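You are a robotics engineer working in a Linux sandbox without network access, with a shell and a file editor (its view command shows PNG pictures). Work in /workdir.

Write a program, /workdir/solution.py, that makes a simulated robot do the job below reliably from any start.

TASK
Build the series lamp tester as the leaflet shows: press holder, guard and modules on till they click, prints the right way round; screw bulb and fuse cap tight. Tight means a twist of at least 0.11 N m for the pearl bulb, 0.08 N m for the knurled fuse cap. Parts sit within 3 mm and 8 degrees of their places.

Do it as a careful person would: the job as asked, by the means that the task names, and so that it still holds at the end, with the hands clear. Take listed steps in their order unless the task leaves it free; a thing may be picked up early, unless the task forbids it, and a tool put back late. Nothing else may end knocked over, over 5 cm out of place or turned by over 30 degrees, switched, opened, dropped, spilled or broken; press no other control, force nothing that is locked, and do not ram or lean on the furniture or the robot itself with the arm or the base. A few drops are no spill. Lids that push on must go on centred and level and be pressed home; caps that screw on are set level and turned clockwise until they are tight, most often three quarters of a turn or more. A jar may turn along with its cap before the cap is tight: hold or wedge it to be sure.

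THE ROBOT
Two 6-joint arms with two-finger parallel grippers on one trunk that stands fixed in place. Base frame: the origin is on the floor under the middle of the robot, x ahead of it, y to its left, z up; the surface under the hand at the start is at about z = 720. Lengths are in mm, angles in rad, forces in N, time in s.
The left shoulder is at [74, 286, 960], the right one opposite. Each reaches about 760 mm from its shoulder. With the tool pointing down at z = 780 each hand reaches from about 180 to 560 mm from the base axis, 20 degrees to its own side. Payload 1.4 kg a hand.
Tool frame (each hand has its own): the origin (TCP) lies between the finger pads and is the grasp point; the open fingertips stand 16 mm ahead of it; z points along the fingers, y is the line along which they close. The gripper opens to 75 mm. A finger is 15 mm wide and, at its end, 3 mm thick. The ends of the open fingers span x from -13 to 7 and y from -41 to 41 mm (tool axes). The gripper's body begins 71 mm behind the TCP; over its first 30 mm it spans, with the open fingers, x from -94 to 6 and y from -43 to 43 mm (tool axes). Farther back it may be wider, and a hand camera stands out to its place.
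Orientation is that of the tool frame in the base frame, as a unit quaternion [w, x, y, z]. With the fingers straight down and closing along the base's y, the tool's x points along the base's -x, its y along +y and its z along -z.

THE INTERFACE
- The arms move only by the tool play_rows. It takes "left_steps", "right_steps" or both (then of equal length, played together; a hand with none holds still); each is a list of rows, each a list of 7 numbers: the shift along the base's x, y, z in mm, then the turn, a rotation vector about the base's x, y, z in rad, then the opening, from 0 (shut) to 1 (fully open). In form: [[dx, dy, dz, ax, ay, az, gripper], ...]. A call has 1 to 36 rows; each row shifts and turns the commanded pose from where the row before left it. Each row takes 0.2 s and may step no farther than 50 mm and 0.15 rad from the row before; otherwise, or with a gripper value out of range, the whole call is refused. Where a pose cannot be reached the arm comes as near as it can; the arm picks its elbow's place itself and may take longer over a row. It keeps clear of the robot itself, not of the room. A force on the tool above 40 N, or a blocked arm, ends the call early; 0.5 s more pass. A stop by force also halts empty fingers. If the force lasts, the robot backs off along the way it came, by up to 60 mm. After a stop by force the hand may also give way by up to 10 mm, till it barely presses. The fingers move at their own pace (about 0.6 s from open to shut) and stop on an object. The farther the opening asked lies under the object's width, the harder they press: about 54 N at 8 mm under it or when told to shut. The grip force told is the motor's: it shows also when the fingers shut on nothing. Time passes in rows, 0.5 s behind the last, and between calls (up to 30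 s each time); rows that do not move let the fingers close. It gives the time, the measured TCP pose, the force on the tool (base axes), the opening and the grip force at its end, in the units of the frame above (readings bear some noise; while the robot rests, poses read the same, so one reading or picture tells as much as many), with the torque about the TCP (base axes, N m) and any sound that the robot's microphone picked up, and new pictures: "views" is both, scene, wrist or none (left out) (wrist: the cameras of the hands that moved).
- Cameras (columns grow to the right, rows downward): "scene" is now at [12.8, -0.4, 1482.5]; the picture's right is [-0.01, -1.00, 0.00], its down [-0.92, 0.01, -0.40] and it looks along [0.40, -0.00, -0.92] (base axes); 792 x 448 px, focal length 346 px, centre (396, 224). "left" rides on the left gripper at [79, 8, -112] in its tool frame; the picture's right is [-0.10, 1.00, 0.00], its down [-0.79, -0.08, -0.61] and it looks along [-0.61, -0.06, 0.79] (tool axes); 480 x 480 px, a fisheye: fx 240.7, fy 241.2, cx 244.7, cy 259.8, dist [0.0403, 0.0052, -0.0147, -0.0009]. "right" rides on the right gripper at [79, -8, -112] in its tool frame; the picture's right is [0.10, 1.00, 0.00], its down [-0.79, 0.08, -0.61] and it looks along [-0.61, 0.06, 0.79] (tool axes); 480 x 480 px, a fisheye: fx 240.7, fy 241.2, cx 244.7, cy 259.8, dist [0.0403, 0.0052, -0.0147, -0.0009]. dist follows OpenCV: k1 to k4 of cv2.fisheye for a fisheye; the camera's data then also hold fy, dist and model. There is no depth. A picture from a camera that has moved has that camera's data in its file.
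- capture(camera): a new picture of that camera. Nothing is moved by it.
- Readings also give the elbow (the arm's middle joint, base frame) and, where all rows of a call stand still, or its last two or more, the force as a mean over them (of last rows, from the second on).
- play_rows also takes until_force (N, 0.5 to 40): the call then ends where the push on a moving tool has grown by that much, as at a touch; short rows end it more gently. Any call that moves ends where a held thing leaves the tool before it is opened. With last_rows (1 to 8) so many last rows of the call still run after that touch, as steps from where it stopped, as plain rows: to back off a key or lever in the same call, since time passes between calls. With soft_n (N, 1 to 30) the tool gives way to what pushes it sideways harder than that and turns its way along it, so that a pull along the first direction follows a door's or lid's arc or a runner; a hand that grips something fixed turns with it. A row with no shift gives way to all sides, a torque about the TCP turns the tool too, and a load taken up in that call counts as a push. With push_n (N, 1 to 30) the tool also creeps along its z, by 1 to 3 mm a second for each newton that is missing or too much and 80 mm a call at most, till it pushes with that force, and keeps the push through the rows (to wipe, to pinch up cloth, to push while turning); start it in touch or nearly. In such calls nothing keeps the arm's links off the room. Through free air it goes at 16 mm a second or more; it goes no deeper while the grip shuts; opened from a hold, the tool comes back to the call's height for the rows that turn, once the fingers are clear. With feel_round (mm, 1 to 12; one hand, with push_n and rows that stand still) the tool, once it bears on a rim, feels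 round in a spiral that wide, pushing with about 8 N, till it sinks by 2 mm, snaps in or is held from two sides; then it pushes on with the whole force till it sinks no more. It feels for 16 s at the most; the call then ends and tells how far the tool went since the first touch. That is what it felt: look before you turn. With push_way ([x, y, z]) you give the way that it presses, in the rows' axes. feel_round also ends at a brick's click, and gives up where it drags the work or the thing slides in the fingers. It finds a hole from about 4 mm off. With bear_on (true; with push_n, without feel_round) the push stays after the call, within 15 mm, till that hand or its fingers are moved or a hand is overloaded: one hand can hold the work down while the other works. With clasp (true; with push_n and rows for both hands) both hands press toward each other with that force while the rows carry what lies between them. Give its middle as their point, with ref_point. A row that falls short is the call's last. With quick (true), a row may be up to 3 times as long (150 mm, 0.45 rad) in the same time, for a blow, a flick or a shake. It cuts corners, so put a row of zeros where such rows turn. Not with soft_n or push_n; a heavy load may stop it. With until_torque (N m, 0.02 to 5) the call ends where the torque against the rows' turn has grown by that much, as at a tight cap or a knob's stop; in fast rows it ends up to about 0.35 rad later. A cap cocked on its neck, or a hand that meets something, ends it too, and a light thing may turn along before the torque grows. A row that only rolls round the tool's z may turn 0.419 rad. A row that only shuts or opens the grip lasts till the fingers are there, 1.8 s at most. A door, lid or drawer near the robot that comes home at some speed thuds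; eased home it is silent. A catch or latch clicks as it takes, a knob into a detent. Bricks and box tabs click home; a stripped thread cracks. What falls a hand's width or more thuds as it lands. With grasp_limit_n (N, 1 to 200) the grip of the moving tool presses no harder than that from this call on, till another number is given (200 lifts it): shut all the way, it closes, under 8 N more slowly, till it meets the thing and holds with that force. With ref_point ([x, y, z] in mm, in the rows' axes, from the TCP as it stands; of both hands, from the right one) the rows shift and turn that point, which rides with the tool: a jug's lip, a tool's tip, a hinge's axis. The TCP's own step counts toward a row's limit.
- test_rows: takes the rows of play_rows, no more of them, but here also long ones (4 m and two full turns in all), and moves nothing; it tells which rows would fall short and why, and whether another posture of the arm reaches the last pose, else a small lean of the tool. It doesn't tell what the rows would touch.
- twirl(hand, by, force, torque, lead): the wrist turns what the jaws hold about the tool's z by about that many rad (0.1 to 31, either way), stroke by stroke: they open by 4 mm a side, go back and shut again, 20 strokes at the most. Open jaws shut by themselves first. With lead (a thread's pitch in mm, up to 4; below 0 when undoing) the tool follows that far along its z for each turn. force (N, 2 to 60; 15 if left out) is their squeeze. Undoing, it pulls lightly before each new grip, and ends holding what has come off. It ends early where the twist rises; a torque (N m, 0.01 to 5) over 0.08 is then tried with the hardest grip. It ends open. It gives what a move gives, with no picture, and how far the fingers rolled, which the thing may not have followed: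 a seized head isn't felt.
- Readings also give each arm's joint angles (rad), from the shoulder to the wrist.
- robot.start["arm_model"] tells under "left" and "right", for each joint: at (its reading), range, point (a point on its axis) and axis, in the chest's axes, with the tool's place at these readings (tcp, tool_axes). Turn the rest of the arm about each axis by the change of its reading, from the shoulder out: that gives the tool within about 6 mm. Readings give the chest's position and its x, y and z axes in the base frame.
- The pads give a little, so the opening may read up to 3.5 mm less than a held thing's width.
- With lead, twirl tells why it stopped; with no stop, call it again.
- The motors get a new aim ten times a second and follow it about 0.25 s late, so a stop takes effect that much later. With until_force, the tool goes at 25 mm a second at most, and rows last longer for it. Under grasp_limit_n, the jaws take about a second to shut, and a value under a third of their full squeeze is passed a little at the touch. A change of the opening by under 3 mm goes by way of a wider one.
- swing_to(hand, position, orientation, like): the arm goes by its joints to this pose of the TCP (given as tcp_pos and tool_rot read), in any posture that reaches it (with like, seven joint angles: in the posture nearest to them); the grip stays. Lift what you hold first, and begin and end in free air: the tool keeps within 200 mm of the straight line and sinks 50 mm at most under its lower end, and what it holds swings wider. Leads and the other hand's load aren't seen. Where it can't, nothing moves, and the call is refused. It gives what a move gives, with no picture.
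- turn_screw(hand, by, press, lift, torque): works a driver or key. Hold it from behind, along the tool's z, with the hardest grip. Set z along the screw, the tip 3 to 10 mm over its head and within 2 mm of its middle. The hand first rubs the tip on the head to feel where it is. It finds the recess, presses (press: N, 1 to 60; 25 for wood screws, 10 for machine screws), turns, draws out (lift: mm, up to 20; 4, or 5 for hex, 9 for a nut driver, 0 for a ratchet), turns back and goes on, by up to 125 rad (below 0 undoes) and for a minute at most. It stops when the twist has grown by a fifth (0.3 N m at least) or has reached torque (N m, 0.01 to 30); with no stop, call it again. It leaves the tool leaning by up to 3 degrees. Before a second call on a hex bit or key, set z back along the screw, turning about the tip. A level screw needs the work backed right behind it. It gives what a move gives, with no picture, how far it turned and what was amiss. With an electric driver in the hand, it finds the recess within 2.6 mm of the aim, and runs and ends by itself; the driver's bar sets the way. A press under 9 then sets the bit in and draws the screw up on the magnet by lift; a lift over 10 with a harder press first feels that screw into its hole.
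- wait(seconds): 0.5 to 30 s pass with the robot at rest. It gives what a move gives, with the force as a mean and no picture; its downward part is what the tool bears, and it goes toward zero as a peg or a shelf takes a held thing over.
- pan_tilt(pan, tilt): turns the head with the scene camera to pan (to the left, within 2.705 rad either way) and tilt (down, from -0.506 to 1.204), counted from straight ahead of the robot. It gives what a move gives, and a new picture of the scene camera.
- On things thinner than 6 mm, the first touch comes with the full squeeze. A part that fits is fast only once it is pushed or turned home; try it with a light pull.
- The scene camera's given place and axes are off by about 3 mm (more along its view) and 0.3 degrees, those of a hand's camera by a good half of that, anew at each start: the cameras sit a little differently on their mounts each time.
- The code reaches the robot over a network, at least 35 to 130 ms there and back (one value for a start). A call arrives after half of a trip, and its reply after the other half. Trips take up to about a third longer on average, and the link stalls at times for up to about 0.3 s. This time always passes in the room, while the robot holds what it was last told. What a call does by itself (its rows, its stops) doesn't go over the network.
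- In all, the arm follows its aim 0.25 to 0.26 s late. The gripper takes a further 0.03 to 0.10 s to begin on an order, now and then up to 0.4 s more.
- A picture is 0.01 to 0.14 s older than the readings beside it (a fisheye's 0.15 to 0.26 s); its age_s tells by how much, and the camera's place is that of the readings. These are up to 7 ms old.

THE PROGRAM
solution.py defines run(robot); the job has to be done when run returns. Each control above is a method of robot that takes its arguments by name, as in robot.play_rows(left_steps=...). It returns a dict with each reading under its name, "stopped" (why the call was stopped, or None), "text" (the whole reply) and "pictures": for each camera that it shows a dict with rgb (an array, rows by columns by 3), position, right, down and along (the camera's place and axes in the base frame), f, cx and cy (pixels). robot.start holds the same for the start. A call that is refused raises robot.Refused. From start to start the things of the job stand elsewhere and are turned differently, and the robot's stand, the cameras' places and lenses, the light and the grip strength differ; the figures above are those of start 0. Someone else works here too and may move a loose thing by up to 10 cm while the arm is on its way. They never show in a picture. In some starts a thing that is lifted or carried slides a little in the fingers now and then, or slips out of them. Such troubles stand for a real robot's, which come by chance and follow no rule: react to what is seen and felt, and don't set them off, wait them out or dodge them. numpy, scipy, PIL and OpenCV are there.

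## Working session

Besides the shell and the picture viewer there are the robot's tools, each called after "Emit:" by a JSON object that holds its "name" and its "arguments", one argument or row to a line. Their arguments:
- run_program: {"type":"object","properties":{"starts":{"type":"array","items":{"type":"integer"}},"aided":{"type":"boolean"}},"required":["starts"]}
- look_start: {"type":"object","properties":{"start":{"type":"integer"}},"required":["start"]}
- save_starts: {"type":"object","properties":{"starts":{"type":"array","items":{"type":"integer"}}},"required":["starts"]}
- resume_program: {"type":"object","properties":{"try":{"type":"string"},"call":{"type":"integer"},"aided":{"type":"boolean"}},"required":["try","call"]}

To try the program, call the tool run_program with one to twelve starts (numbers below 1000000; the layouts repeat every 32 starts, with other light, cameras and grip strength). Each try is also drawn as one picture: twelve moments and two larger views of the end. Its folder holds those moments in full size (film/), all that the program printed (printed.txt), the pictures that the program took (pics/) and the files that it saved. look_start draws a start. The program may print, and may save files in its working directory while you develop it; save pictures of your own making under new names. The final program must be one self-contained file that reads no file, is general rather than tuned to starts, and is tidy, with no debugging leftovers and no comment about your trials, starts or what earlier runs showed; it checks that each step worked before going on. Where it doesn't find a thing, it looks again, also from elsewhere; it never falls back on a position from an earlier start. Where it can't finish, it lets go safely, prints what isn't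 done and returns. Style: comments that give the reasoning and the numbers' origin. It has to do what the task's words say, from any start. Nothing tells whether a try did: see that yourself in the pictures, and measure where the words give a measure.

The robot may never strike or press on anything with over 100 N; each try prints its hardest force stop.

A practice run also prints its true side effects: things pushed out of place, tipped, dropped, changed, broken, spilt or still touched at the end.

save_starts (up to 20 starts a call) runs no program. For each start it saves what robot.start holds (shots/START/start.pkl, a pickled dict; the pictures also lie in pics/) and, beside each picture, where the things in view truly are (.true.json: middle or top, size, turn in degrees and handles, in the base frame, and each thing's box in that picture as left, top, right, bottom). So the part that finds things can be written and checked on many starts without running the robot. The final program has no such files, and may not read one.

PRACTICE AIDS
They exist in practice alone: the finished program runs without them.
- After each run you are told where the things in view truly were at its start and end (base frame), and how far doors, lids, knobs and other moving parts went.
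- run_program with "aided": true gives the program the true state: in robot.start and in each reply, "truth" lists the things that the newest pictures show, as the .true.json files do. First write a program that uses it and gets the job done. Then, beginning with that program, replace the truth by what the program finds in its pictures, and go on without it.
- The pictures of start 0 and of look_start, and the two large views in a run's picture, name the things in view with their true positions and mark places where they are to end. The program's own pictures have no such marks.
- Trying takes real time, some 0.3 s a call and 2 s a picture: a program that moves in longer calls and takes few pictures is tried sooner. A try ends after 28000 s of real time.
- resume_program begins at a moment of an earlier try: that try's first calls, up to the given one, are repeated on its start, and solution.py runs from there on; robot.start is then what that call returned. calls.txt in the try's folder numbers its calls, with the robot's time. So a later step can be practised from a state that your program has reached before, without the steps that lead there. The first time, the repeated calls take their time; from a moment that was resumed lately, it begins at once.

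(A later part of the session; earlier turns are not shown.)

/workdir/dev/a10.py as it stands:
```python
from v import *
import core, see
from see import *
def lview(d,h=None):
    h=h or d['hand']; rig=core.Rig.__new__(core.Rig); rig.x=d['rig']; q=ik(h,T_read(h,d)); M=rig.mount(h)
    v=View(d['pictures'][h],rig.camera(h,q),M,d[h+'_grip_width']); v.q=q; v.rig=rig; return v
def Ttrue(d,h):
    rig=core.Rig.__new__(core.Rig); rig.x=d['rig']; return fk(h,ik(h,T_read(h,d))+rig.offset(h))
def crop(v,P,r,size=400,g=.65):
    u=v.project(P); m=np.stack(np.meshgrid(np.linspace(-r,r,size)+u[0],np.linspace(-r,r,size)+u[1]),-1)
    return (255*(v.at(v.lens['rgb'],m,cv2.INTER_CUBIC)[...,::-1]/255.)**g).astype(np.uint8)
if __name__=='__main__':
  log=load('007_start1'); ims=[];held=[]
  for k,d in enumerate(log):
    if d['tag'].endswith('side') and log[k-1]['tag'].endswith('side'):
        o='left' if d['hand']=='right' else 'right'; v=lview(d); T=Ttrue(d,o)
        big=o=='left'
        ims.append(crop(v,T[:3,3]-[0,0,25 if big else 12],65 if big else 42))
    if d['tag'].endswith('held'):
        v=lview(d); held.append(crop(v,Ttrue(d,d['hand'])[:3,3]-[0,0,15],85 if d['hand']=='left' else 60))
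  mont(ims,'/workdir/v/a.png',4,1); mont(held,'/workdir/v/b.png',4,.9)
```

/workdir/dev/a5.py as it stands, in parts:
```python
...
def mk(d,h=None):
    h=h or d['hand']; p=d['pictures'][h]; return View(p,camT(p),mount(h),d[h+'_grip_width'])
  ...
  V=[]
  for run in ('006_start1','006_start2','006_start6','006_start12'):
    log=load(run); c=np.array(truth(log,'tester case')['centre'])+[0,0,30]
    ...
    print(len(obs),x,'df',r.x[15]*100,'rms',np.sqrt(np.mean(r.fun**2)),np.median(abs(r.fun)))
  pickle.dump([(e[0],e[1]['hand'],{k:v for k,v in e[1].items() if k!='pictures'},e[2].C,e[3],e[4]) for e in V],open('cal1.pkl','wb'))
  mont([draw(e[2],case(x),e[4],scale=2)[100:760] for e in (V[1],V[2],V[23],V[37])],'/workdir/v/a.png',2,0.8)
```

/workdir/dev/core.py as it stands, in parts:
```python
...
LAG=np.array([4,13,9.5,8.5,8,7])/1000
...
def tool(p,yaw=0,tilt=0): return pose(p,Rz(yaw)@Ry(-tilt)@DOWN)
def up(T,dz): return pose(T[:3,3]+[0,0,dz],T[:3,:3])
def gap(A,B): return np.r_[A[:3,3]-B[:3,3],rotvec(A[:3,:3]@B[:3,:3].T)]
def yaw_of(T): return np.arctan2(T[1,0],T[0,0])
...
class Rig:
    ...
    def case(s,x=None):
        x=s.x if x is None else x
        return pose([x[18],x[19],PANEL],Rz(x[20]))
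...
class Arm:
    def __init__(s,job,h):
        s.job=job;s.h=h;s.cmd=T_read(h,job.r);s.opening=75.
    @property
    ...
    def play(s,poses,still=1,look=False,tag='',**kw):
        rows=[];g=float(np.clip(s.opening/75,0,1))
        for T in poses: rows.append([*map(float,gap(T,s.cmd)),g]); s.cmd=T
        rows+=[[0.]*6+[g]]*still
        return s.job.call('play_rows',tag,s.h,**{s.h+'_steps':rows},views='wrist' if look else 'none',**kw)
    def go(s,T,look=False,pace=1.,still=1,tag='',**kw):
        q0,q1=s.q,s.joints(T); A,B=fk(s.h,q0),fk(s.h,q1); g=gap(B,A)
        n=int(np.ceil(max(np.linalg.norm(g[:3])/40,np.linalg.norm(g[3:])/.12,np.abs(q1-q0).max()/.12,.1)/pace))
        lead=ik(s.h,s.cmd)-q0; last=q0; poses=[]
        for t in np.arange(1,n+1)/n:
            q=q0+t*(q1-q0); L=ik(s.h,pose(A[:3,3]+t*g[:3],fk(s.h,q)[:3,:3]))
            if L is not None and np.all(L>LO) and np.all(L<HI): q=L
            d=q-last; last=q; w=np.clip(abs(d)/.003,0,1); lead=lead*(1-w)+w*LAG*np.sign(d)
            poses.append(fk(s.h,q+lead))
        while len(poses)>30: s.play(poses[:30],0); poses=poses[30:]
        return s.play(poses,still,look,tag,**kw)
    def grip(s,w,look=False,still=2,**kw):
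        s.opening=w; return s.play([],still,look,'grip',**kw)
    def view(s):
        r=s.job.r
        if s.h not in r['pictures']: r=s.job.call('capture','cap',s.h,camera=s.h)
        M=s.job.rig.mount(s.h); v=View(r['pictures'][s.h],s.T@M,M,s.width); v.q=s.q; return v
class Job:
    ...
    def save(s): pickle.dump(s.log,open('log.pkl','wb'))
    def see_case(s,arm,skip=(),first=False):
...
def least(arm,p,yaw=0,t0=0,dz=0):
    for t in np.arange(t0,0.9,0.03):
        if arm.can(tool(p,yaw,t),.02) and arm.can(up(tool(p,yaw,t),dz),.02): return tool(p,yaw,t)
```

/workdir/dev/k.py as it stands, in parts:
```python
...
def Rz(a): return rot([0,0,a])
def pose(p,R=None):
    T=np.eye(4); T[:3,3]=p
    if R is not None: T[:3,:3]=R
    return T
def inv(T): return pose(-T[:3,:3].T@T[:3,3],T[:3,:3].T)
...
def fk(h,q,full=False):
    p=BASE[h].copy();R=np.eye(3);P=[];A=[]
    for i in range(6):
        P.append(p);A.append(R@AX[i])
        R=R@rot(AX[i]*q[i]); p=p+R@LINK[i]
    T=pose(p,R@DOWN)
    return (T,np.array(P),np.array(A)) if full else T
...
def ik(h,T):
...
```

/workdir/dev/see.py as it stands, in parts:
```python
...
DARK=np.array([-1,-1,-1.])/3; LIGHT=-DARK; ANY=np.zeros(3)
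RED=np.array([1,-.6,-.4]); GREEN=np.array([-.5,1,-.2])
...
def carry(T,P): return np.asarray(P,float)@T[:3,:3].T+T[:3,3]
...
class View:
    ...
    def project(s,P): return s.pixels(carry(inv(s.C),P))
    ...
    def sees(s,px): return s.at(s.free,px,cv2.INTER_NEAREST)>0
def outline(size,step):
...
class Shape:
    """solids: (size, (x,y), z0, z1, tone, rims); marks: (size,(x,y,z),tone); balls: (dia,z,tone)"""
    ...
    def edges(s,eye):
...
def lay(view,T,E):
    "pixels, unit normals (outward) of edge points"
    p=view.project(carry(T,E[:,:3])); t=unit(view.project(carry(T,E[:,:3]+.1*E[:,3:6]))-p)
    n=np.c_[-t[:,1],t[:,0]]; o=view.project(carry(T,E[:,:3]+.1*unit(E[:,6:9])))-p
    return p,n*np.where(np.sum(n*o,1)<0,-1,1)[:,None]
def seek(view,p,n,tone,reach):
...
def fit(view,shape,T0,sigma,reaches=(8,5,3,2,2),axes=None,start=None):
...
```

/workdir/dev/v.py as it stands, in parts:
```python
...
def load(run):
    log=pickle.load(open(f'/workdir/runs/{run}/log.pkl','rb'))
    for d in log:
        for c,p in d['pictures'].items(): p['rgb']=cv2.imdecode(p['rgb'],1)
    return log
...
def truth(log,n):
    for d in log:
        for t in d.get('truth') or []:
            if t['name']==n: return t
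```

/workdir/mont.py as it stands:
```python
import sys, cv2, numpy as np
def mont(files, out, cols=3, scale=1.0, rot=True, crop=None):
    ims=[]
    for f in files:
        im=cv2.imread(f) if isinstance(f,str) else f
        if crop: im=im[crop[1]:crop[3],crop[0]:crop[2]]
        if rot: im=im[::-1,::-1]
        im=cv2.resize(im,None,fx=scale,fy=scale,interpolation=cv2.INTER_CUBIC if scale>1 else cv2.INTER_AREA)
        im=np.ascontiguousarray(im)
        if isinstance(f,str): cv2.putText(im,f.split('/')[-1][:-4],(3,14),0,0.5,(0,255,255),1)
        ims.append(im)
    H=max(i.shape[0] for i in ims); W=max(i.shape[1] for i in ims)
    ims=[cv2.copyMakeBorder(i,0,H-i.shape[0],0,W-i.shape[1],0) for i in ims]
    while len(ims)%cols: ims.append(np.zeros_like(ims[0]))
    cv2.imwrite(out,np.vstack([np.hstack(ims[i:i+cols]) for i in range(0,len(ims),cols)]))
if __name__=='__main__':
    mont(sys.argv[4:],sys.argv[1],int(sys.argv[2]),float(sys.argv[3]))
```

View /workdir/v/a.png

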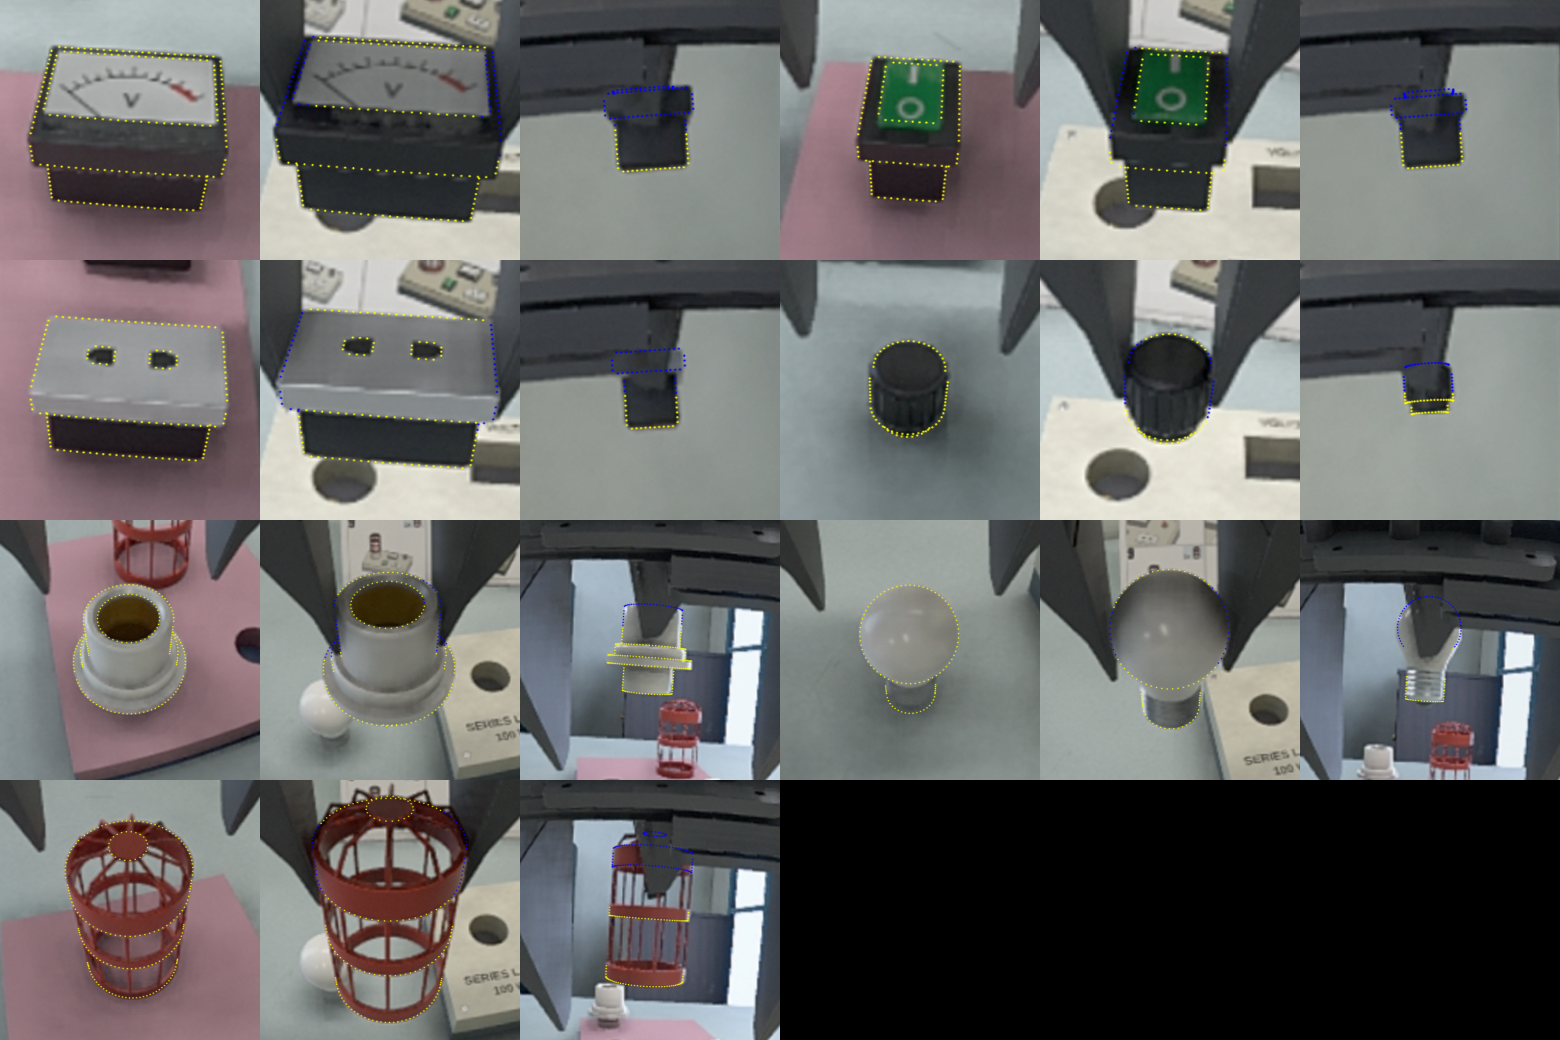

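```bash
cd /workdir/dev
cat > parts.py <<'E'
from see import *
O=(0,0); BRASS=np.array([0,-.3,-.7])
SH={
'voltmeter':Shape(solids=[((36,50),O,22,32.4,DARK,'tbs'),((29.4,43.9),O,0,22,DARK,'bs')],marks=[((25,45.6),(1.9,0,34),LIGHT)]),
'switch module':Shape(solids=[((32,26),O,22,30.4,DARK,'tbs'),((26.2,20.9),O,0,22,DARK,'bs')],marks=[((21.7,16.3),(-.4,0,33.7),GREEN)]),
'outlet module':Shape(solids=[((28.6,49.4),O,22.4,30.4,ANY,'tbs'),((22.2,44),O,0,22,DARK,'bs')],marks=[((6.3,7.1),(0,8.3,30.6),DARK),((6.3,7.1),(0,-8.3,30.6),DARK)]),
'beige fuse':Shape(solids=[((6,),O,0,32,ANY,'tbs')],step=1),
'knurled fuse cap':Shape(solids=[((21.6,),O,5.1,20,DARK,'bs'),((19.5,),O,20,21.5,DARK,'t'),((16.4,),O,0,5.1,DARK,'bs')],step=1.5),
'lamp holder':Shape(solids=[((40,),O,31,58,ANY,'ts'),((48.6,),O,23.4,31,ANY,'ts'),((57.6,),O,18.2,23.4,ANY,'tb'),((34,),O,0,18,ANY,'bs')],marks=[((27.7,),(0,0,58),BRASS)]),
'pearl bulb':Shape(balls=[(44,52,ANY)],solids=[((26.5,),O,1.7,20,ANY,'bs'),((33,),O,27,40,ANY,'')]),
'bulb guard':Shape(marks=[((15.7,),(0,0,101),RED)],solids=[((54.6,),O,75.8,88.7,RED,'tbs'),((54.6,),O,42.9,51,RED,'bs'),((54.6,),O,0,10,RED,'bs')]),
}
def moved(s,d):
    d=np.array(d,float)
    return Shape([(a,np.array(c)+d[:2],z0+d[2],z1+d[2],t,w) for a,c,z0,z1,t,w in s.solids if z1+d[2]>.5],[(a,np.array(c)+d,t) for a,c,t in s.marks],[],3)
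SEAT={'voltmeter':(30,-22,-22),'switch module':(-33,2,-22),'outlet module':(-33,-66,-22),'beige fuse':(35,-90,-15),'knurled fuse cap':(35,-90,3),'lamp holder':(12,68,-18),'pearl bulb':(12,68,20),'bulb guard':(12,68,5)}
HOLE={'voltmeter':(31,45),'switch module':(28,22),'outlet module':(24,45),'lamp holder':(35,)}
def case_with(done):
    s=Shape([((130,230),O,-10,0,ANY,'t'),((11,),(35,-90),2,8,DARK,'ts' if 'knurled fuse cap' not in done else '')],[(a,SEAT[n][:2]+(0,),DARK) for n,a in HOLE.items() if n not in done],[],3)
    for n in done:
        if n in HOLE:
            m=moved(SH[n],SEAT[n]); s.solids+=m.solids; s.marks+=m.marks
    return s
def hide(view,shape,T):
    import copy
    v=copy.copy(view); v.free=view.free.copy(); m=np.zeros_like(v.free)
    for size,c,z0,z1,*_ in list(shape.solids)+[((d,),O,z-d/2,z+d/2) for d,z,_ in shape.balls]:
        P=outline(np.array(size)+(1 if len(size)>1 else 0),2)[0]+[c[0],c[1],0]
        cv2.fillConvexPoly(m,cv2.convexHull(np.round(v.project(carry(T,np.vstack([P+Z*z0,P+Z*z1])))).astype(np.int32)),1)
    v.free&=1-cv2.dilate(m,np.ones((7,7),np.uint8)); return v
E
python3 - <<'E'
s=open('core.py').read()
s=s.replace("""        return s.play(poses,still,look,tag,**kw)
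    def grip""","""        r=s.play(poses,still,look,tag,**kw)
        if r['stopped']: s.lost()
        elif free:
            q=s.q; act=ik(s.h,s.cmd)-q; m=(abs(q-q0)>.012)&(abs(lead)>.9*LAG)
            s.cmd=fk(s.h,q+act+np.where(m,np.where(s.unsure,1,.4)*(lead-act),0)); s.unsure=s.unsure&~m
        return r
    def lost(s): s.cmd=fk(s.h,s.q); s.unsure=np.ones(6,bool)
    def grip""").replace("still=1,tag='',**kw):\n        q0","still=1,tag='',free=True,**kw):\n        q0").replace("s.opening=75.","s.opening=75.;s.unsure=np.zeros(6,bool)")
open('core.py','w').write(s)
E
cat > exp.py <<'E'
from core import *
from parts import *
np.set_printoptions(linewidth=200,suppress=True,precision=1)
def tpose(t): return pose(t['centre'][:2]+[t['foot_top_z'][0]],Rz(np.radians(t['yaw']+90)))
def fmt(g): return f"{g[:3].round(1)} {np.degrees(g[3:]).round(1)}"
def best(v,sh,T,sig,axes=None,d=4,reaches=(7,5,3,2,2)):
    return max((fit(v,sh,T,sig,reaches,axes,start=s+[0,0,0]) for s in ([0,0,0],[d,0,0],[-d,0,0],[0,d,0],[0,-d,0])),key=lambda a:a[1]['score'])
def calibrate(j,hands=('left','right')):
    L,R=j.arms['left'],j.arms['right']
    c=np.array(j.truth['tester case']['centre']); j.rig.x[18:20]=c[:2]; j.rig.P[18:,18:]=np.diag([1,1,.005])**2; c[2]=0
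    if 'left' in hands:
        L.go(least(L,c+[-60,120,900],-.3),True,tag='case'); j.see_case(L,first=True)
        L.go(least(L,c+[-30,70,860],-1.1,.1),True,tag='case'); j.see_case(L)
    L.go(tool([300,400,930]))
    if 'right' in hands:
        R.go(least(R,c+[-60,-40,900]),True,tag='case'); j.see_case(R,first=True)
        R.go(least(R,c+[-30,-70,860],1.2),True,tag='case'); j.see_case(R)
    else: R.go(tool([300,-400,930]))
def pick(j,arm,n,depth,w,tilt,yaw=None,limit=200):
    t=j.truth[n]; P=tpose(t)
    if yaw is None: yaw=yaw_of(P)
    p=P[:3,3]+[0,0,t['size'][2]-depth]
    G=tool(p,yaw,tilt); arm.opening=min(75,w+26)
    arm.go(least(arm,[p[0],p[1],max(870,p[2]+70)],yaw,tilt))
    sh=SH[n] if 'beige' not in n else Shape(solids=[((6,),O,14,32,ANY,'ts')],step=1)
    arm.go(up(G,35+max(0,depth)),True,tag=n); v=arm.view()
    Q,i=best(v,sh,P,[4,4,1.5,.005,.005,.03]); print(n,round(i['score'],2),i['n'],fmt(gap(Q,P)))
    G=Q@inv(P)@G
    arm.go(G,pace=.5,tag=n+' at'); print(' at',fmt(gap(arm.T,G)))
    H=inv(arm.T)@Q
    arm.grip(0,grasp_limit_n=limit); print(' width',arm.width)
    arm.go(up(G,30),pace=.5)
    arm.go(least(arm,[p[0],p[1],max(870,p[2]+90)],yaw,tilt),True,tag=n+' held'); v=arm.view()
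    A,i=best(v,SH[n],arm.T@H,[3,2,2,.015,.05,.015],arm.T[:3,:3],2); print(' held',round(i['score'],2),i['n'],fmt(gap(inv(arm.T)@A,H)))
    return inv(arm.T)@A
def measure(j,arm,n,H,done):
    v=arm.view()
    A,i=fit(v,SH[n],arm.T@H,[1,1,1,.01,.02,.01],(4,3,2,2),arm.T[:3,:3])
    C,k=fit(hide(v,SH[n],A),case_with(done),j.rig.case(),[3,3,3,.015,.015,.015],(6,4,3,2,2))
    rel=inv(C)@A; rel[:2,3]-=SEAT[n][:2]
    print(f'   rel {fmt(gap(rel,np.eye(4)))} scores {i["score"]:.2f}/{i["n"]} {k["score"]:.2f}/{k["n"]} dH {fmt(gap(inv(arm.T)@A,H))} dC {fmt(gap(C,j.rig.case()))} F',j.r[arm.h+'_wrist_force'])
    return inv(arm.T)@A,C,rel
def target(n,C,H,z,yaw=0): return C@pose([*SEAT[n][:2],z],Rz(yaw))@inv(H)
E
cd ..; cat > solution.py <<'E'
import sys; sys.path.insert(0,'/workdir/dev')
from exp import *
def run(robot):
    j=Job(robot)
    try: work(j)
    finally: j.save()
def work(j):
    calibrate(j,('right',)); arm=j.arms['right']; done=[]
    for n,depth,w in (('voltmeter',-5,50),('switch module',-2,26),('outlet module',-5,50)):
        tilt=.35
        H=pick(j,arm,n,depth,w,tilt)
        C=j.rig.case()
        arm.go(target(n,C,H,35)); arm.go(target(n,C,H,12),True,pace=.5,tag='hover')
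        H,C,rel=measure(j,arm,n,H,done)
        for k in range(3):
            T=target(n,C,H,2.5); arm.go(T,True,pace=.5,tag='near'); print('  landed',fmt(gap(arm.T,T)))
            H,C,rel=measure(j,arm,n,H,done)
            if np.abs(rel[:2,3]).max()<.4: break
        T=target(n,C,H,-6); arm.go(T,True,pace=.3,tag='down',free=False); print('  landed',fmt(gap(arm.T,T)))
        H,C,rel=measure(j,arm,n,H,done)
        if rel[2,3]>-2:
            r=arm.play([],2,True,'feel',push_n=10,feel_round=4,push_way=[0,0,-1]); print(r['time_s']); arm.lost()
            H,C,rel=measure(j,arm,n,H,done)
        r=arm.play([],10,True,'push',push_n=20,push_way=[0,0,-1]); print(r['time_s']); arm.lost()
        H,C,rel=measure(j,arm,n,H,done)
        T0=arm.T; arm.grip(w+12,True); print('  opened',fmt(gap(arm.T,T0))); measure(j,arm,n,H,done)
        T=up(arm.T,40); arm.go(T,True,pace=.5,tag='off'); print('  landed',fmt(gap(arm.T,T)))
        A,i=best(arm.view(),SH[n],j.rig.case()@pose(SEAT[n]),[2,2,8,.02,.02,.02]); print('  seated',i['score'],fmt(gap(A,j.rig.case()@pose(SEAT[n]))))
        done.append(n)
        arm.go(least(arm,arm.T[:3,3]+[-20,0,30],0,tilt))
E
```

```text
(no output)
```

Emit:
{"name": "run_program", "arguments": {
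  "starts": [1,12],
  "aided": true
}}

```text
start 1: the program ran to its end; ended at 99 s after 52 calls; force stops 0; side effects: none; picture: runs/008_start1/film.png
truly, at the start (base frame, mm): beige fuse middle [409.0, -284.0, 739.0], turned -84.0 degrees; voltmeter middle [526.0, -357.0, 753.0], turned -84.0 degrees; switch module middle [512.0, -278.0, 754.0], turned -84.0 degrees; outlet module middle [432.0, -372.0, 751.0], turned -84.0 degrees; knurled fuse cap middle [322.0, -188.0, 731.0], turned -133.0 degrees; lamp holder middle [359.0, 316.0, 773.0], turned -82.0 degrees; pearl bulb middle [464.0, 106.0, 757.0], turned -117.0 degrees; bulb guard middle [454.0, 290.0, 794.0], turned -82.0 degrees; lamp parts pad middle [409.0, 283.0, 732.0], turned -82.0 degrees; tester case middle [465.0, -100.0, 750.0], turned -90.0 degrees; module pad middle [473.0, -328.0, 728.0], turned -84.0 degrees
truly, at the end (base frame, mm): beige fuse middle [409.0, -284.0, 739.0], turned -84.0 degrees; voltmeter middle [495.0, -124.0, 766.0], turned -90.0 degrees; switch module middle [431.0, -101.0, 776.0], turned -90.0 degrees; outlet module middle [432.0, -168.0, 766.0], turned -90.0 degrees; knurled fuse cap middle [322.0, -188.0, 731.0], turned -133.0 degrees; lamp holder middle [359.0, 316.0, 773.0], turned -82.0 degrees; pearl bulb middle [464.0, 106.0, 757.0], turned -117.0 degrees; bulb guard middle [454.0, 290.0, 794.0], turned -82.0 degrees; tester case middle [465.0, -102.0, 750.0], turned -90.0 degrees; module pad middle [473.0, -328.0, 728.0], turned -84.0 degrees; lamp parts pad middle [409.0, 283.0, 732.0], turned -82.0 degrees; lamp tester leaflet middle [753.0, -126.0, 853.0], turned -96.0 degrees
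  -0.1 -0.8] F [-2.3, -2.2, 0.3]
  landed [ 0.4 -0.3  0.2] [-0.2 -0.2 -0.1]
   rel [ 1.4 -0.5  2.5] [-0.  -0.5 -0. ] scores 0.67/87 0.90/229 dH [-0.3 -0.   0.1] [-0.  -0.3 -0.1] dC [-0.4 -3.1  0.6] [-0.1 -0.1 -0.8] F [-1.5, -1.3, 0.5]
  landed [0.5 0.2 2.7] [ 0.1 -0.1 -0.1]
   rel [ 0.1 -0.4 -3.1] [ 0.   0.4 -0.1] scores 0.68/84 0.90/219 dH [ 0.6  0.1 -0.1] [-0.2  0.6  0. ] dC [-0.5 -2.5  0.4] [ 0.1 -0.  -0.8] F [1.2, 0.5, 3.4]
69.1
   rel [  3.   -0.1 -14.2] [ 0.1  0.2 -0.2] scores 0.53/86 0.93/215 dH [ 0.1 -0.1  0. ] [ 0.1  0.3 -0. ] dC [-0.9 -1.9 -0.8] [ 0.1  0.1 -0.7] F [-2.5, -1.7, 15.6]
  opened [-0.4 -4.   0.2] [-0.4  0.5  0.2]
   rel [  3.2  -5.2 -14.5] [-0.4  2.2 -0.2] scores 0.26/130 0.87/217 dH [-0.1  0.8  0.5] [ 0.1  1.5 -0.1] dC [-1.5 -0.1 -0.7] [ 0.1 -0.  -0.5] F [-1.1, -3.1, 15.3]
  landed [ -3.1  -0.9 -37.6] [-0.3  0.6 -0.5]
  seated 0.6181818181818182 [-4.3 -0.6  6.2] [ 0.3  1.8 -0.9]
outlet module 0.97 146 [-1.3  0.1  0.4] [-0.  -0.3 -0. ]
 at [-2.7  0.1 -0. ] [-0.1  0.6  0.4]
 width 48.9
 held 0.96 116 [-2.3  0.3  0.3] [-0.  -1.4 -0.2]
   rel [ 2.2 -0.1 13.4] [-0.2 -0.8  1.2] scores 0.97/115 0.73/267 dH [-0.3 -0.  -0.2] [ 0.  -0.8 -0.1] dC [-1.3 -0.8 -0.7] [-0.1 -0.1 -0.6] F [0.1, 0.0, 0.2]
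  landed [-0.7 -1.4 -0.6] [-0.2  0.3  0.5]
   rel [-1.4 -0.8  1. ] [0.  1.5 0.8] scores 0.91/116 0.76/248 dH [ 0.9 -0.  -0.3] [0.  1.3 0.2] dC [-1.2 -1.9 -0.2] [-0.3 -0.  -1. ] F [0.2, 0.6, 0.8]
  landed [ 0.2 -1.1 -1. ] [-0.5  0.1  0.1]
   rel [-0.9 -2.8  0.9] [-0.6  0.3 -0.2] scores 0.78/116 0.74/250 dH [ 0.2 -0.  -0.3] [ 0.1  0.2 -0. ] dC [-0.8 -0.2  0.5] [-0.3 -0.  -0.7] F [3.4, 0.1, -0.5]
  landed [0.4 0.  0.3] [ 0.1 -0.1 -0.1]
   rel [2.2 0.2 3.2] [ 0.2 -1.1  0.1] scores 0.97/115 0.79/259 dH [-0.6 -0.   0.1] [-0.1 -1.1 -0. ] dC [-1.7 -0.5  0.3] [-0.4 -0.1 -0.9] F [2.1, 0.7, -1.1]
  landed [ 1.2 -0.2  2.3] [ 0.1 -0.5 -0. ]
   rel [ 1.5  0.4 -3.8] [ 0.4 -1.   0.2] scores 0.97/115 0.77/244 dH [-0.3  0.1  0.4] [-0.1 -0.1  0. ] dC [-1.1 -1.1 -0.3] [-0.5  0.3 -1.1] F [-3.4, -2.4, 0.4]
93.7
   rel [  1.4  -0.5 -20.9] [-0.1 -0.4  0.1] scores 0.82/116 0.76/241 dH [ 0.5 -0.  -0.7] [-0.1  0.5  0.1] dC [-0.6  0.2 -1. ] [-0.4  0.5 -0.9] F [-5.2, -2.7, 18.4]
  opened [ 0.  -1.2  1.7] [-0.4 -0.   0.1]
   rel [ -0.2  -0.7 -20.2] [-0.5  0.2 -0.5] scores 0.86/146 0.73/244 dH [ 1.1  0.7 -0.4] [0.1 0.7 0.3] dC [-0.5 -0.2  0. ] [-0.4  0.5 -0.6] F [-0.5, 1.3, 1.1]
  landed [ -1.2   1.6 -31. ] [0.6 0.5 0.1]
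  seated 0.815068493150685 [-2.4 -0.4  3.5] [-0.4  1.6 -0.7]

start 12: the program crashed; ended at 99 s after 52 calls; force stops 0; side effects: lt case is still touched; picture: runs/008_start12/film.png
truly, at the start (base frame, mm): beige fuse middle [399.0, -226.0, 739.0], turned -89.0 degrees; voltmeter middle [508.0, -309.0, 753.0], turned -89.0 degrees; switch module middle [502.0, -229.0, 754.0], turned -89.0 degrees; outlet module middle [414.0, -315.0, 751.0], turned -89.0 degrees; knurled fuse cap middle [354.0, -128.0, 731.0], turned 70.0 degrees; lamp holder middle [437.0, 300.0, 773.0], turned -92.0 degrees; pearl bulb middle [336.0, 219.0, 757.0], turned 41.0 degrees; bulb guard middle [526.0, 258.0, 794.0], turned -92.0 degrees; module pad middle [458.0, -275.0, 728.0], turned -89.0 degrees; tester case middle [465.0, -50.0, 750.0], turned -90.0 degrees; lamp parts pad middle [481.0, 259.0, 732.0], turned -92.0 degrees
truly, at the end (base frame, mm): beige fuse middle [389.0, -310.0, 739.0], turned -82.0 degrees; voltmeter middle [473.0, -396.0, 760.0], turned -66.0 degrees; switch module middle [513.0, -359.0, 748.0], turned -69.0 degrees; outlet module middle [444.0, -92.0, 735.0], turned -117.0 degrees; knurled fuse cap middle [349.0, -180.0, 731.0], turned 51.0 degrees; lamp holder middle [437.0, 300.0, 773.0], turned -92.0 degrees; pearl bulb middle [336.0, 219.0, 757.0], turned 41.0 degrees; bulb guard middle [526.0, 258.0, 794.0], turned -92.0 degrees; tester case middle [482.0, -246.0, 767.0], turned -69.0 degrees; module pad middle [448.0, -359.0, 728.0], turned -89.0 degrees; lamp parts pad middle [481.0, 259.0, 732.0], turned -92.0 degrees; lamp tester leaflet middle [766.0, -9.0, 853.0], turned -93.0 degrees
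] F [-0.5, 0.1, -0.5]
  landed [-1.2 -2.7 -0.8] [-0.4  0.1 -0.5]
   rel [ 5.2 -0.6  6.2] [-1.1 -1.2 -0.6] scores 0.94/115 0.06/270 dH [-0.3  0.1  0.4] [-0.1 -0.2  0. ] dC [-2.8 -2.6  0.8] [ 1.1  0.6 -0.6] F [0.0, 0.0, 0.8]
  landed [-0.1 -3.2 -2.1] [-0.2  0.2 -0.2]
   rel [-0.5 -4.  -0.1] [ 0.1 -0.2 -0.5] scores 0.94/115 0.08/250 dH [-0.2  0.1  0.3] [-0.1 -0.1 -0. ] dC [-2.6 -1.7  0.7] [ 0.8  0.9 -0.2] F [0.5, 0.2, 0.5]
  landed [-0.9 -1.4 -0.8] [-0.1  0.2 -0.1]
   rel [-0.6 -2.9  1.3] [-0.5  0.4 -0.2] scores 0.94/115 0.08/250 dH [-0.1  0.   0.2] [-0.1 -0.1 -0. ] dC [-3.1 -0.1  1.8] [ 1.4  0.6 -0. ] F [-3.3, -0.8, -0.1]
  landed [ 1.6 -1.   0.8] [ 0.  -0.3 -0.2]
   rel [-1.5 -1.1 -5.8] [0.5 0.7 0.4] scores 0.93/115 0.11/245 dH [-0.1  0.   0.1] [-0. -0. -0.] dC [ 0.7 -0.1  2.4] [ 1.  -0.4 -0.5] F [0.4, 0.5, 3.4]
95.6
   rel [-3.3 -0.1 -8.8] [1.2 0.2 0.5] scores 0.92/115 0.15/243 dH [-0.1  0.   0.1] [-0.1 -0.1 -0. ] dC [ 5.8 -0.2  2.7] [ 0.3 -0.9 -0.6] F [-4.0, -0.9, 16.7]
  opened [  0.4  10.9 -18.6] [ 1.8 -0.4  1. ]
   rel [  1.8  10.6 -29.8] [ 4.8 -1.7  0.8] scores 0.18/148 0.27/232 dH [-0.5 -1.1 -0.5] [-0.1  0.   0.1] dC [1.4 1.2 3.3] [-1.3  0.7 -0. ] F [-2.1, 1.8, 6.2]
  landed [ -4.4  -4.7 -36.3] [-1.   1.  -0.1]
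  seated 0.17829457364341086 [ 0.2 -1.6  4.3] [ 0.2 -0.1  0.1]
Traceback (most recent call last):
  File "solution.py", line 5, in run
    try: work(j)
         ~~~~^^^
  File "solution.py", line 30, in work
    arm.go(least(arm,arm.T[:3,3]+[-20,0,30],0,tilt))
    ~~~~~~^^^^^^^^^^^^^^^^^^^^^^^^^^^^^^^^^^^^^^^^^^
  File "/workdir/dev/core.py", line 68, in go
    r=s.play(poses,still,look,tag,**kw)
  File "/workdir/dev/core.py", line 57, in play
    return s.job.call('play_rows',tag,s.h,**{s.h+'_steps':rows},views='wrist' if look else 'none',**kw)
           ~~~~~~~~~~^^^^^^^^^^^^^^^^^^^^^^^^^^^^^^^^^^^^^^^^^^^^^^^^^^^^^^^^^^^^^^^^^^^^^^^^^^^^^^^^^^
  File "/workdir/dev/core.py", line 86, in call
    r=getattr(s.robot,fn)(**kw); s.r={**s.r,**r}; s.r['pictures']=r.get('pictures') or {}
Refused: row 1 steps farther than a row can; nothing moved
```

```bash
cd /workdir; head -32 runs/008_start1/printed.txt | cut -c1-190; echo; head -24 runs/008_start12/printed.txt | cut -c1-190; cd dev; python3 - <<'E'
from v import *
log=load('008_start1')
for d in log:
    if d['tag']=='push': print(d['text'].split('right_elbow')[1][:600]); print([k for k in d if not k.startswith(('left','right'))]); break
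for d in log[9:22]: print(d['tag'],d['right_tcp_pos'],d['cmd'][:3,3],d['right_wrist_force'],d['right_ft_torque'],d['time_s'])
E
```

```text
case 1.0 263 [-8.1 -1.6 -0.9] [0.4 1.8 0.8]
case 1.0 268 [ 3.3 -1.4  0.7] [ 0.1  0.2 -0. ]
voltmeter 0.92 201 [3.4 0.3 0.1] [-0.1  0.1 -0.2]
 at [0.  0.1 0.3] [-0.  -0.  -0.2]
 width 48.9
 held 0.91 139 [-1.5 -0.1 -1.8] [ 0.3 -0.3 -0.2]
   rel [ 1.8  0.  13.4] [ 0.3 -0.3  0.1] scores 0.92/139 0.99/277 dH [-0.4  0.1  0.3] [-0.2 -0.3  0. ] dC [-0.1  1.1  0. ] [ 0.2 -0.2 -0.3] F [0.1, 0.7, 1.2]
  landed [-0.6 -0.8  0.5] [-0.4  0.  -0.1]
   rel [-0.  -2.1  2.7] [-0.3  0.3 -0.2] scores 0.88/139 0.99/252 dH [ 0.1 -0.   0.1] [ 0.   0.2 -0.1] dC [-0.8  2.   0.2] [ 0.  -0.2 -0.2] F [0.5, -0.5, 0.4]
  landed [-1.  -0.3 -2. ] [ 0.1  0.3 -0.2]
   rel [-1.2 -0.9 -0.2] [-0.1  0.2 -0.1] scores 0.95/139 0.99/250 dH [ 0.1  0.  -0.1] [-0.  0. -0.] dC [-0.9  2.6  1. ] [ 0.2 -0.1 -0.1] F [2.6, 0.6, 0.1]
  landed [-1.7 -0.6 -2.6] [-0.1  0.2 -0. ]
   rel [-2.1 -0.8 -0. ] [-0.1  0.4 -0.1] scores 0.96/139 0.99/251 dH [ 0.  0. -0.] [-0.  0. -0.] dC [-0.6  2.7  0.9] [ 0.2 -0.3 -0.1] F [-0.7, 0.1, -1.2]
  landed [2.6 1.8 3.6] [ 0.2 -0.6  0.1]
   rel [ 3.4  2.3 -1.5] [ 0.4 -0.8  0.1] scores 0.88/139 0.99/253 dH [-0.  0.  0.] [-0.  -0.  -0.1] dC [-1.   2.4  0.1] [ 0. -0. -0.] F [1.0, 0.1, 1.9]
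   [16 feel] None ['the right tool went since the first touch: [-0.1, 0.1, 0.0]']
42.9
   rel [  3.3   0.3 -21.8] [-0.3 -2.   0.2] scores 0.81/139 0.99/232 dH [ 0.3 -0.  -0.3] [-0.  -0.1  0.1] dC [-1.4  2.8 -0.3] [ 0.3 -0.  -0.1] F [-1.6, -1.8, 9.9]
45.7
   rel [  3.3   0.3 -21.9] [-0.2 -2.   0.3] scores 0.80/139 0.99/232 dH [ 0.1 -0.  -0.1] [0. 0. 0.] dC [-1.4  2.9 -1.5] [ 0.1 -0.  -0. ] F [-7.2, -3.3, 19.0]
  opened [ 1.5 -2.   0. ] [-0.2 -0.2 -0. ]
   rel [  3.1   0.2 -22. ] [-0.3 -0.7 -0. ] scores 0.85/186 0.99/228 dH [ 2.1  2.4 -0.5] [-0.1  1.5  0.3] dC [-1.7  3.3 -1.6] [ 0.1 -0.1 -0. ] F [-6.6, -4.8, 17.7]
  landed [  0.4  -0.3 -37.8] [ 0.2  0.  -0.1]
  seated 0.8563829787234043 [1.1 3.3 0.8] [ 0.  -0.3 -0.2]
switch module 0.86 130 [ 3.   0.5 -0.5] [ 0.  0. -0.]
 at [-8.4  0.3 -6.9] [-0.2  1.8  0.1]
 width 25.2
 held 0.76 85 [-1.9  1.6 -1.5] [-0.9 -6.2  0.6]
   rel [ 1.1  1.5 11.6] [-0.3 -0.5  0.8] scores 0.69/87 0.88/234 dH [-0.4 -0.2  0.1] [ 0.1 -0.6 -0.2] dC [-0.6 -2.7  0.4] [-0.1 -0.1 -0.8] F [1.5, -0.2, 1.1]
  landed [-1.7 -0.3 -0.7] [-0.1  0.3  0.1]
   rel [-2.4  0.3  1.7] [0.1 0.4 0.1] scores 0.71/85 0.93/217 dH [ 0.2  0.2 -0.1] [-0.3 -0.   0.2] dC [-0.2 -3.1  0.6] [ 0.1 -0.1 -0.9] F [-0.3, 0.6, 0.4]
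  landed [ 2.3  0.5 -0.5] [ 0.1 -0.3 -0. ]

case 1.0 264 [-7.6  6.   0.3] [1.6 1.4 0.9]
case 1.0 268 [ 1.4 -0.8  1.4] [ 0.2 -0.3 -0. ]
voltmeter 0.22 200 [-5.4 -0.2 -2.9] [ 0.   0.2 -1.2]
 at [ 0.6 -0.9  0.8] [-0.2  0.1  0.1]
 width 0.0
 held 0.16 152 [-1.5  1.2 -1. ] [0.3 4.2 0.8]
   rel [-3.9  1.3  9.1] [ 0.2 -0.3  0.4] scores 0.10/155 0.98/273 dH [ 0.9  1.1 -0.1] [ 0.1 -0.8  0. ] dC [ 1.8  0.1 -0.6] [ 0.1 -0.2 -0.6] F [-2.0, -0.3, 0.8]
  landed [-1.1 -1.1 -0.5] [-0.1  0.1  0. ]
   rel [-1.3 -1.8  1.1] [-0.  -0.9 -0.1] scores 0.27/154 0.99/255 dH [ 0.1 -0.3  0.5] [-0.1 -1.1 -0. ] dC [ 2.1  0.5 -0.1] [ 0.  -0.2 -0.5] F [-2.6, -1.1, 0.2]
  landed [-0.3  0.8  1.8] [ 0.2 -0.1 -0. ]
   rel [-2.5  1.1  2.9] [-0.1  0.2 -0. ] scores 0.30/159 0.99/257 dH [2.9 0.4 0.4] [ 0.1  0.3 -0. ] dC [ 1.9  0.7 -0.1] [ 0.2 -0.1 -0.5] F [-3.4, -1.8, 0.3]
  landed [1.8 1.3 1.1] [ 0.4 -0.5 -0.1]
   rel [0.9 0.8 2.2] [ 0.2 -1.3  0. ] scores 0.14/162 0.99/256 dH [ 1.4 -0.7  0.8] [ 0.1 -1.  -0.3] dC [ 2.2  0.6 -0. ] [ 0.1 -0.3 -0.4] F [-1.3, -0.2, 0.7]
  landed [-1.8 -1.  -0.8] [-0.1  0.3  0.2]
   rel [-0.6 -0.2 -6.3] [-0.3  0.8  0.2] scores 0.09/162 0.98/255 dH [-1.2  0.7  0.1] [0.2 0.6 0. ] dC [ 1.9  0.6 -0. ] [ 0.2 -0.2 -0.4] F [-1.5, -0.1, 0.6]
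28.4
   rel [  3.3   0.8 -40. ] [-0.5  2.8  0.3] scores 0.34/160 0.98/251 dH [-1.8 -0.7  1.9] [ 0.3  2.  -0.2] dC [ 1.7  0.9 -1.6] [ 0.1 -0.2 -0.5] F [-4.4, -1.4, 9.6]
  opened [-1.9  1.7  1.6] [0.2 0.3 0.2]
   rel [  2.6   0.9 -39.8] [-0.2  3.4  0.4] scores 0.26/131 0.96/253 dH [-1.3 -0.9  0.2] [-0.1  0.1 -0.1] dC [ 1.4  1.7 -0. ] [ 0.1 -0.3 -0.4] F [0.1, 0.4, 1.7]
  landed [  0.8  -1.3 -38.9] [-0.  0. -0.]
  seated 0.3644859813084112 [ 3.4  1.7 -0.3] [ 0.2  3.5 -0.2]
switch module 0.26 88 [5.2 6.8 1.5] [-0.   0.   0.9]
 at [-30.3 -16.5  25. ] [-5.1  5.2 -1.2]
 width 0.2
: [253.0, -215.4, 1142.7]
right joints allow a turn about the tool's z of: [1.745, -2.443]
chest position: [-0.1, -0.2, 960.1]
chest axes: [[1.0, 0.0, 0.0005], [0.0, 1.0, 0.0], [-0.0005, 0.0, 1.0]]
head pan, tilt: [-0.161, 0.862]
['stopped', 'text', 'time_s', 'chest position', 'chest axes', 'head pan, tilt', 'truth', 'the right tool went since the first touch', 'tag', 'hand', 'cmd', 'wall', 'rig', 'fn', 'kw', 'pictures']
 [492.7, -125.3, 843.0] [ 492.66 -124.3   838.68] [-4.3, -1.9, -0.4] [0.05, -0.03, 0.03] 18.5
hover [494.4, -124.2, 820.6] [ 490.26 -124.61  810.92] [0.1, 0.7, 1.2] [-0.02, 0.0, -0.02] 19.7
near [492.2, -124.8, 810.2] [ 489.72 -124.55  801.65] [0.5, -0.5, 0.4] [-0.02, -0.01, -0.01] 20.9
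near [491.1, -123.2, 808.0] [ 491.31 -119.69  812.47] [2.6, 0.6, 0.1] [-0.02, 0.06, 0.03] 22.0
near [490.5, -123.0, 808.1] [ 493.71 -118.35  818.75] [-0.7, 0.1, -1.2] [0.01, -0.01, 0.01] 23.1
down [495.0, -120.5, 805.6] [ 488.28 -121.29  794.  ] [1.0, 0.1, 1.9] [0.04, 0.07, -0.03] 24.2
feel [494.4, -121.7, 784.3] [ 488.28 -121.29  794.  ] [-1.6, -1.8, 9.9] [0.16, 0.09, 0.02] 42.9
push [494.5, -121.5, 783.1] [ 494.4 -121.7  784.3] [-7.2, -3.3, 19.0] [0.26, 0.12, 0.01] 45.7
grip [496.0, -123.5, 783.1] [ 494.5 -121.5  783.1] [-6.6, -4.8, 17.7] [0.43, 0.11, 0.14] 46.9
off [496.4, -123.8, 785.3] [ 497.7  -120.14  831.59] [1.5, -1.7, 1.1] [0.02, -0.03, 0.04] 48.5
 [490.5, -121.3, 785.0] [ 472.04 -121.79  818.75] [4.6, 0.9, 3.1] [-0.2, -0.12, 0.02] 49.8
 [487.4, -285.3, 850.6] [ 512.71 -280.89  876.53] [-1.0, 0.4, -1.7] [-0.01, -0.05, -0.02] 51.6
switch module [499.7, -281.1, 797.0] [ 507.38 -279.05  798.31] [0.2, 0.5, 1.4] [0.01, 0.03, 0.0] 52.8
```

```bash
cd /workdir/dev; grep -il "click\|sound" ../runs/008*/*.txt; cat > a12.py <<'E'
from a10 import *
from a5 import mk
from parts import *
from scipy.optimize import minimize
D=pickle.load(open('cal1.pkl','rb'))
L=[d for r in ('006_start1','006_start2','006_start6','006_start12') for d in load(r) if d['tag']=='case']
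V=[(mk(d),e[5]) for i,(d,e) in enumerate(zip(L,D)) if d['hand']=='right' and i not in (28,41,46)]
def cost(x,show=False):
    s=Shape([((x[3],),x[:2],3,x[2],DARK,'ts'),((x[4],),x[:2],0,x[5],DARK,'b')],step=1); c=[]
    for v,T in V:
        E=s.edges(carry(inv(T),v.C[:3,3])); p,n=lay(v,T,E); m=v.sees(p)
        if m.mean()<.9: continue
        off,g=seek(v,p,n,E[:,9:12],3); c.append(np.mean(np.minimum(off**2,2)[g>8]))
    return np.mean(c)
r=minimize(cost,[35,-90,8,11,15,2.5],method='Powell',options=dict(xtol=.02,ftol=.003)); print(r.x,r.fun)
r=minimize(cost,[33,-90,12,11,15,2.5],method='Powell',options=dict(xtol=.02,ftol=.003)); print(r.x,r.fun)
l=load('008_start12'); d=[d for d in l if d['tag']=='voltmeter'][0]; a=d['pictures']['right']['rgb'][...,::-1]
print([(t['name'],t['centre'],t['yaw']) for t in d['truth'] if 'volt' in t['name']],[ (d['tag'],t['centre']) for d in l[:6] for t in d.get('truth',[]) if 'volt' in t['name']])
l=load('008_start1'); d=[d for d in l if d['tag']=='off'][0]; b=d['pictures']['right']['rgb'][...,::-1]
print({x for d in l for x in d})
mont([a,b],'/workdir/v/a.png',2,1.3)
E
python3 a12.py
```

```text
[ 33.01 -88.16   7.9   12.75  13.52   2.5 ] 0.18351039083906578
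[ 33.01 -88.1    7.89  12.71  13.57   2.5 ] 0.1822037328065961
[('voltmeter', [460.0, -273.0, 753.0], -87.0)] [('', [508.0, -309.0, 753.0]), ('case', [508.0, -309.0, 753.0]), ('case', [508.0, -309.0, 753.0]), ('', [508.0, -309.0, 753.0]), ('voltmeter', [460.0, -273.0, 753.0]), ('voltmeter at', [454.0, -269.0, 753.0])]
{'right_grip_force', 'left_grip_force', 'left_wrist_force', 'chest axes', 'text', 'rig', 'right_wrist_force', 'left_mean force', 'the right tool went since the first touch', 'right_grip_width', 'fn', 'left_tool_rot', 'right_mean force', "left joints allow a turn about the tool's z of", 'left_elbow', 'left_grip_width', 'stopped', 'head pan, tilt', 'right_tool_rot', 'kw', "right joints allow a turn about the tool's z of", 'right_joint angles', 'tag', 'pictures', 'left_ft_torque', 'right_elbow', 'right_ft_torque', 'time_s', 'left_joint angles', 'left_tcp_pos', 'right_tcp_pos', 'wall', 'cmd', 'chest position', 'hand', 'truth'}
```

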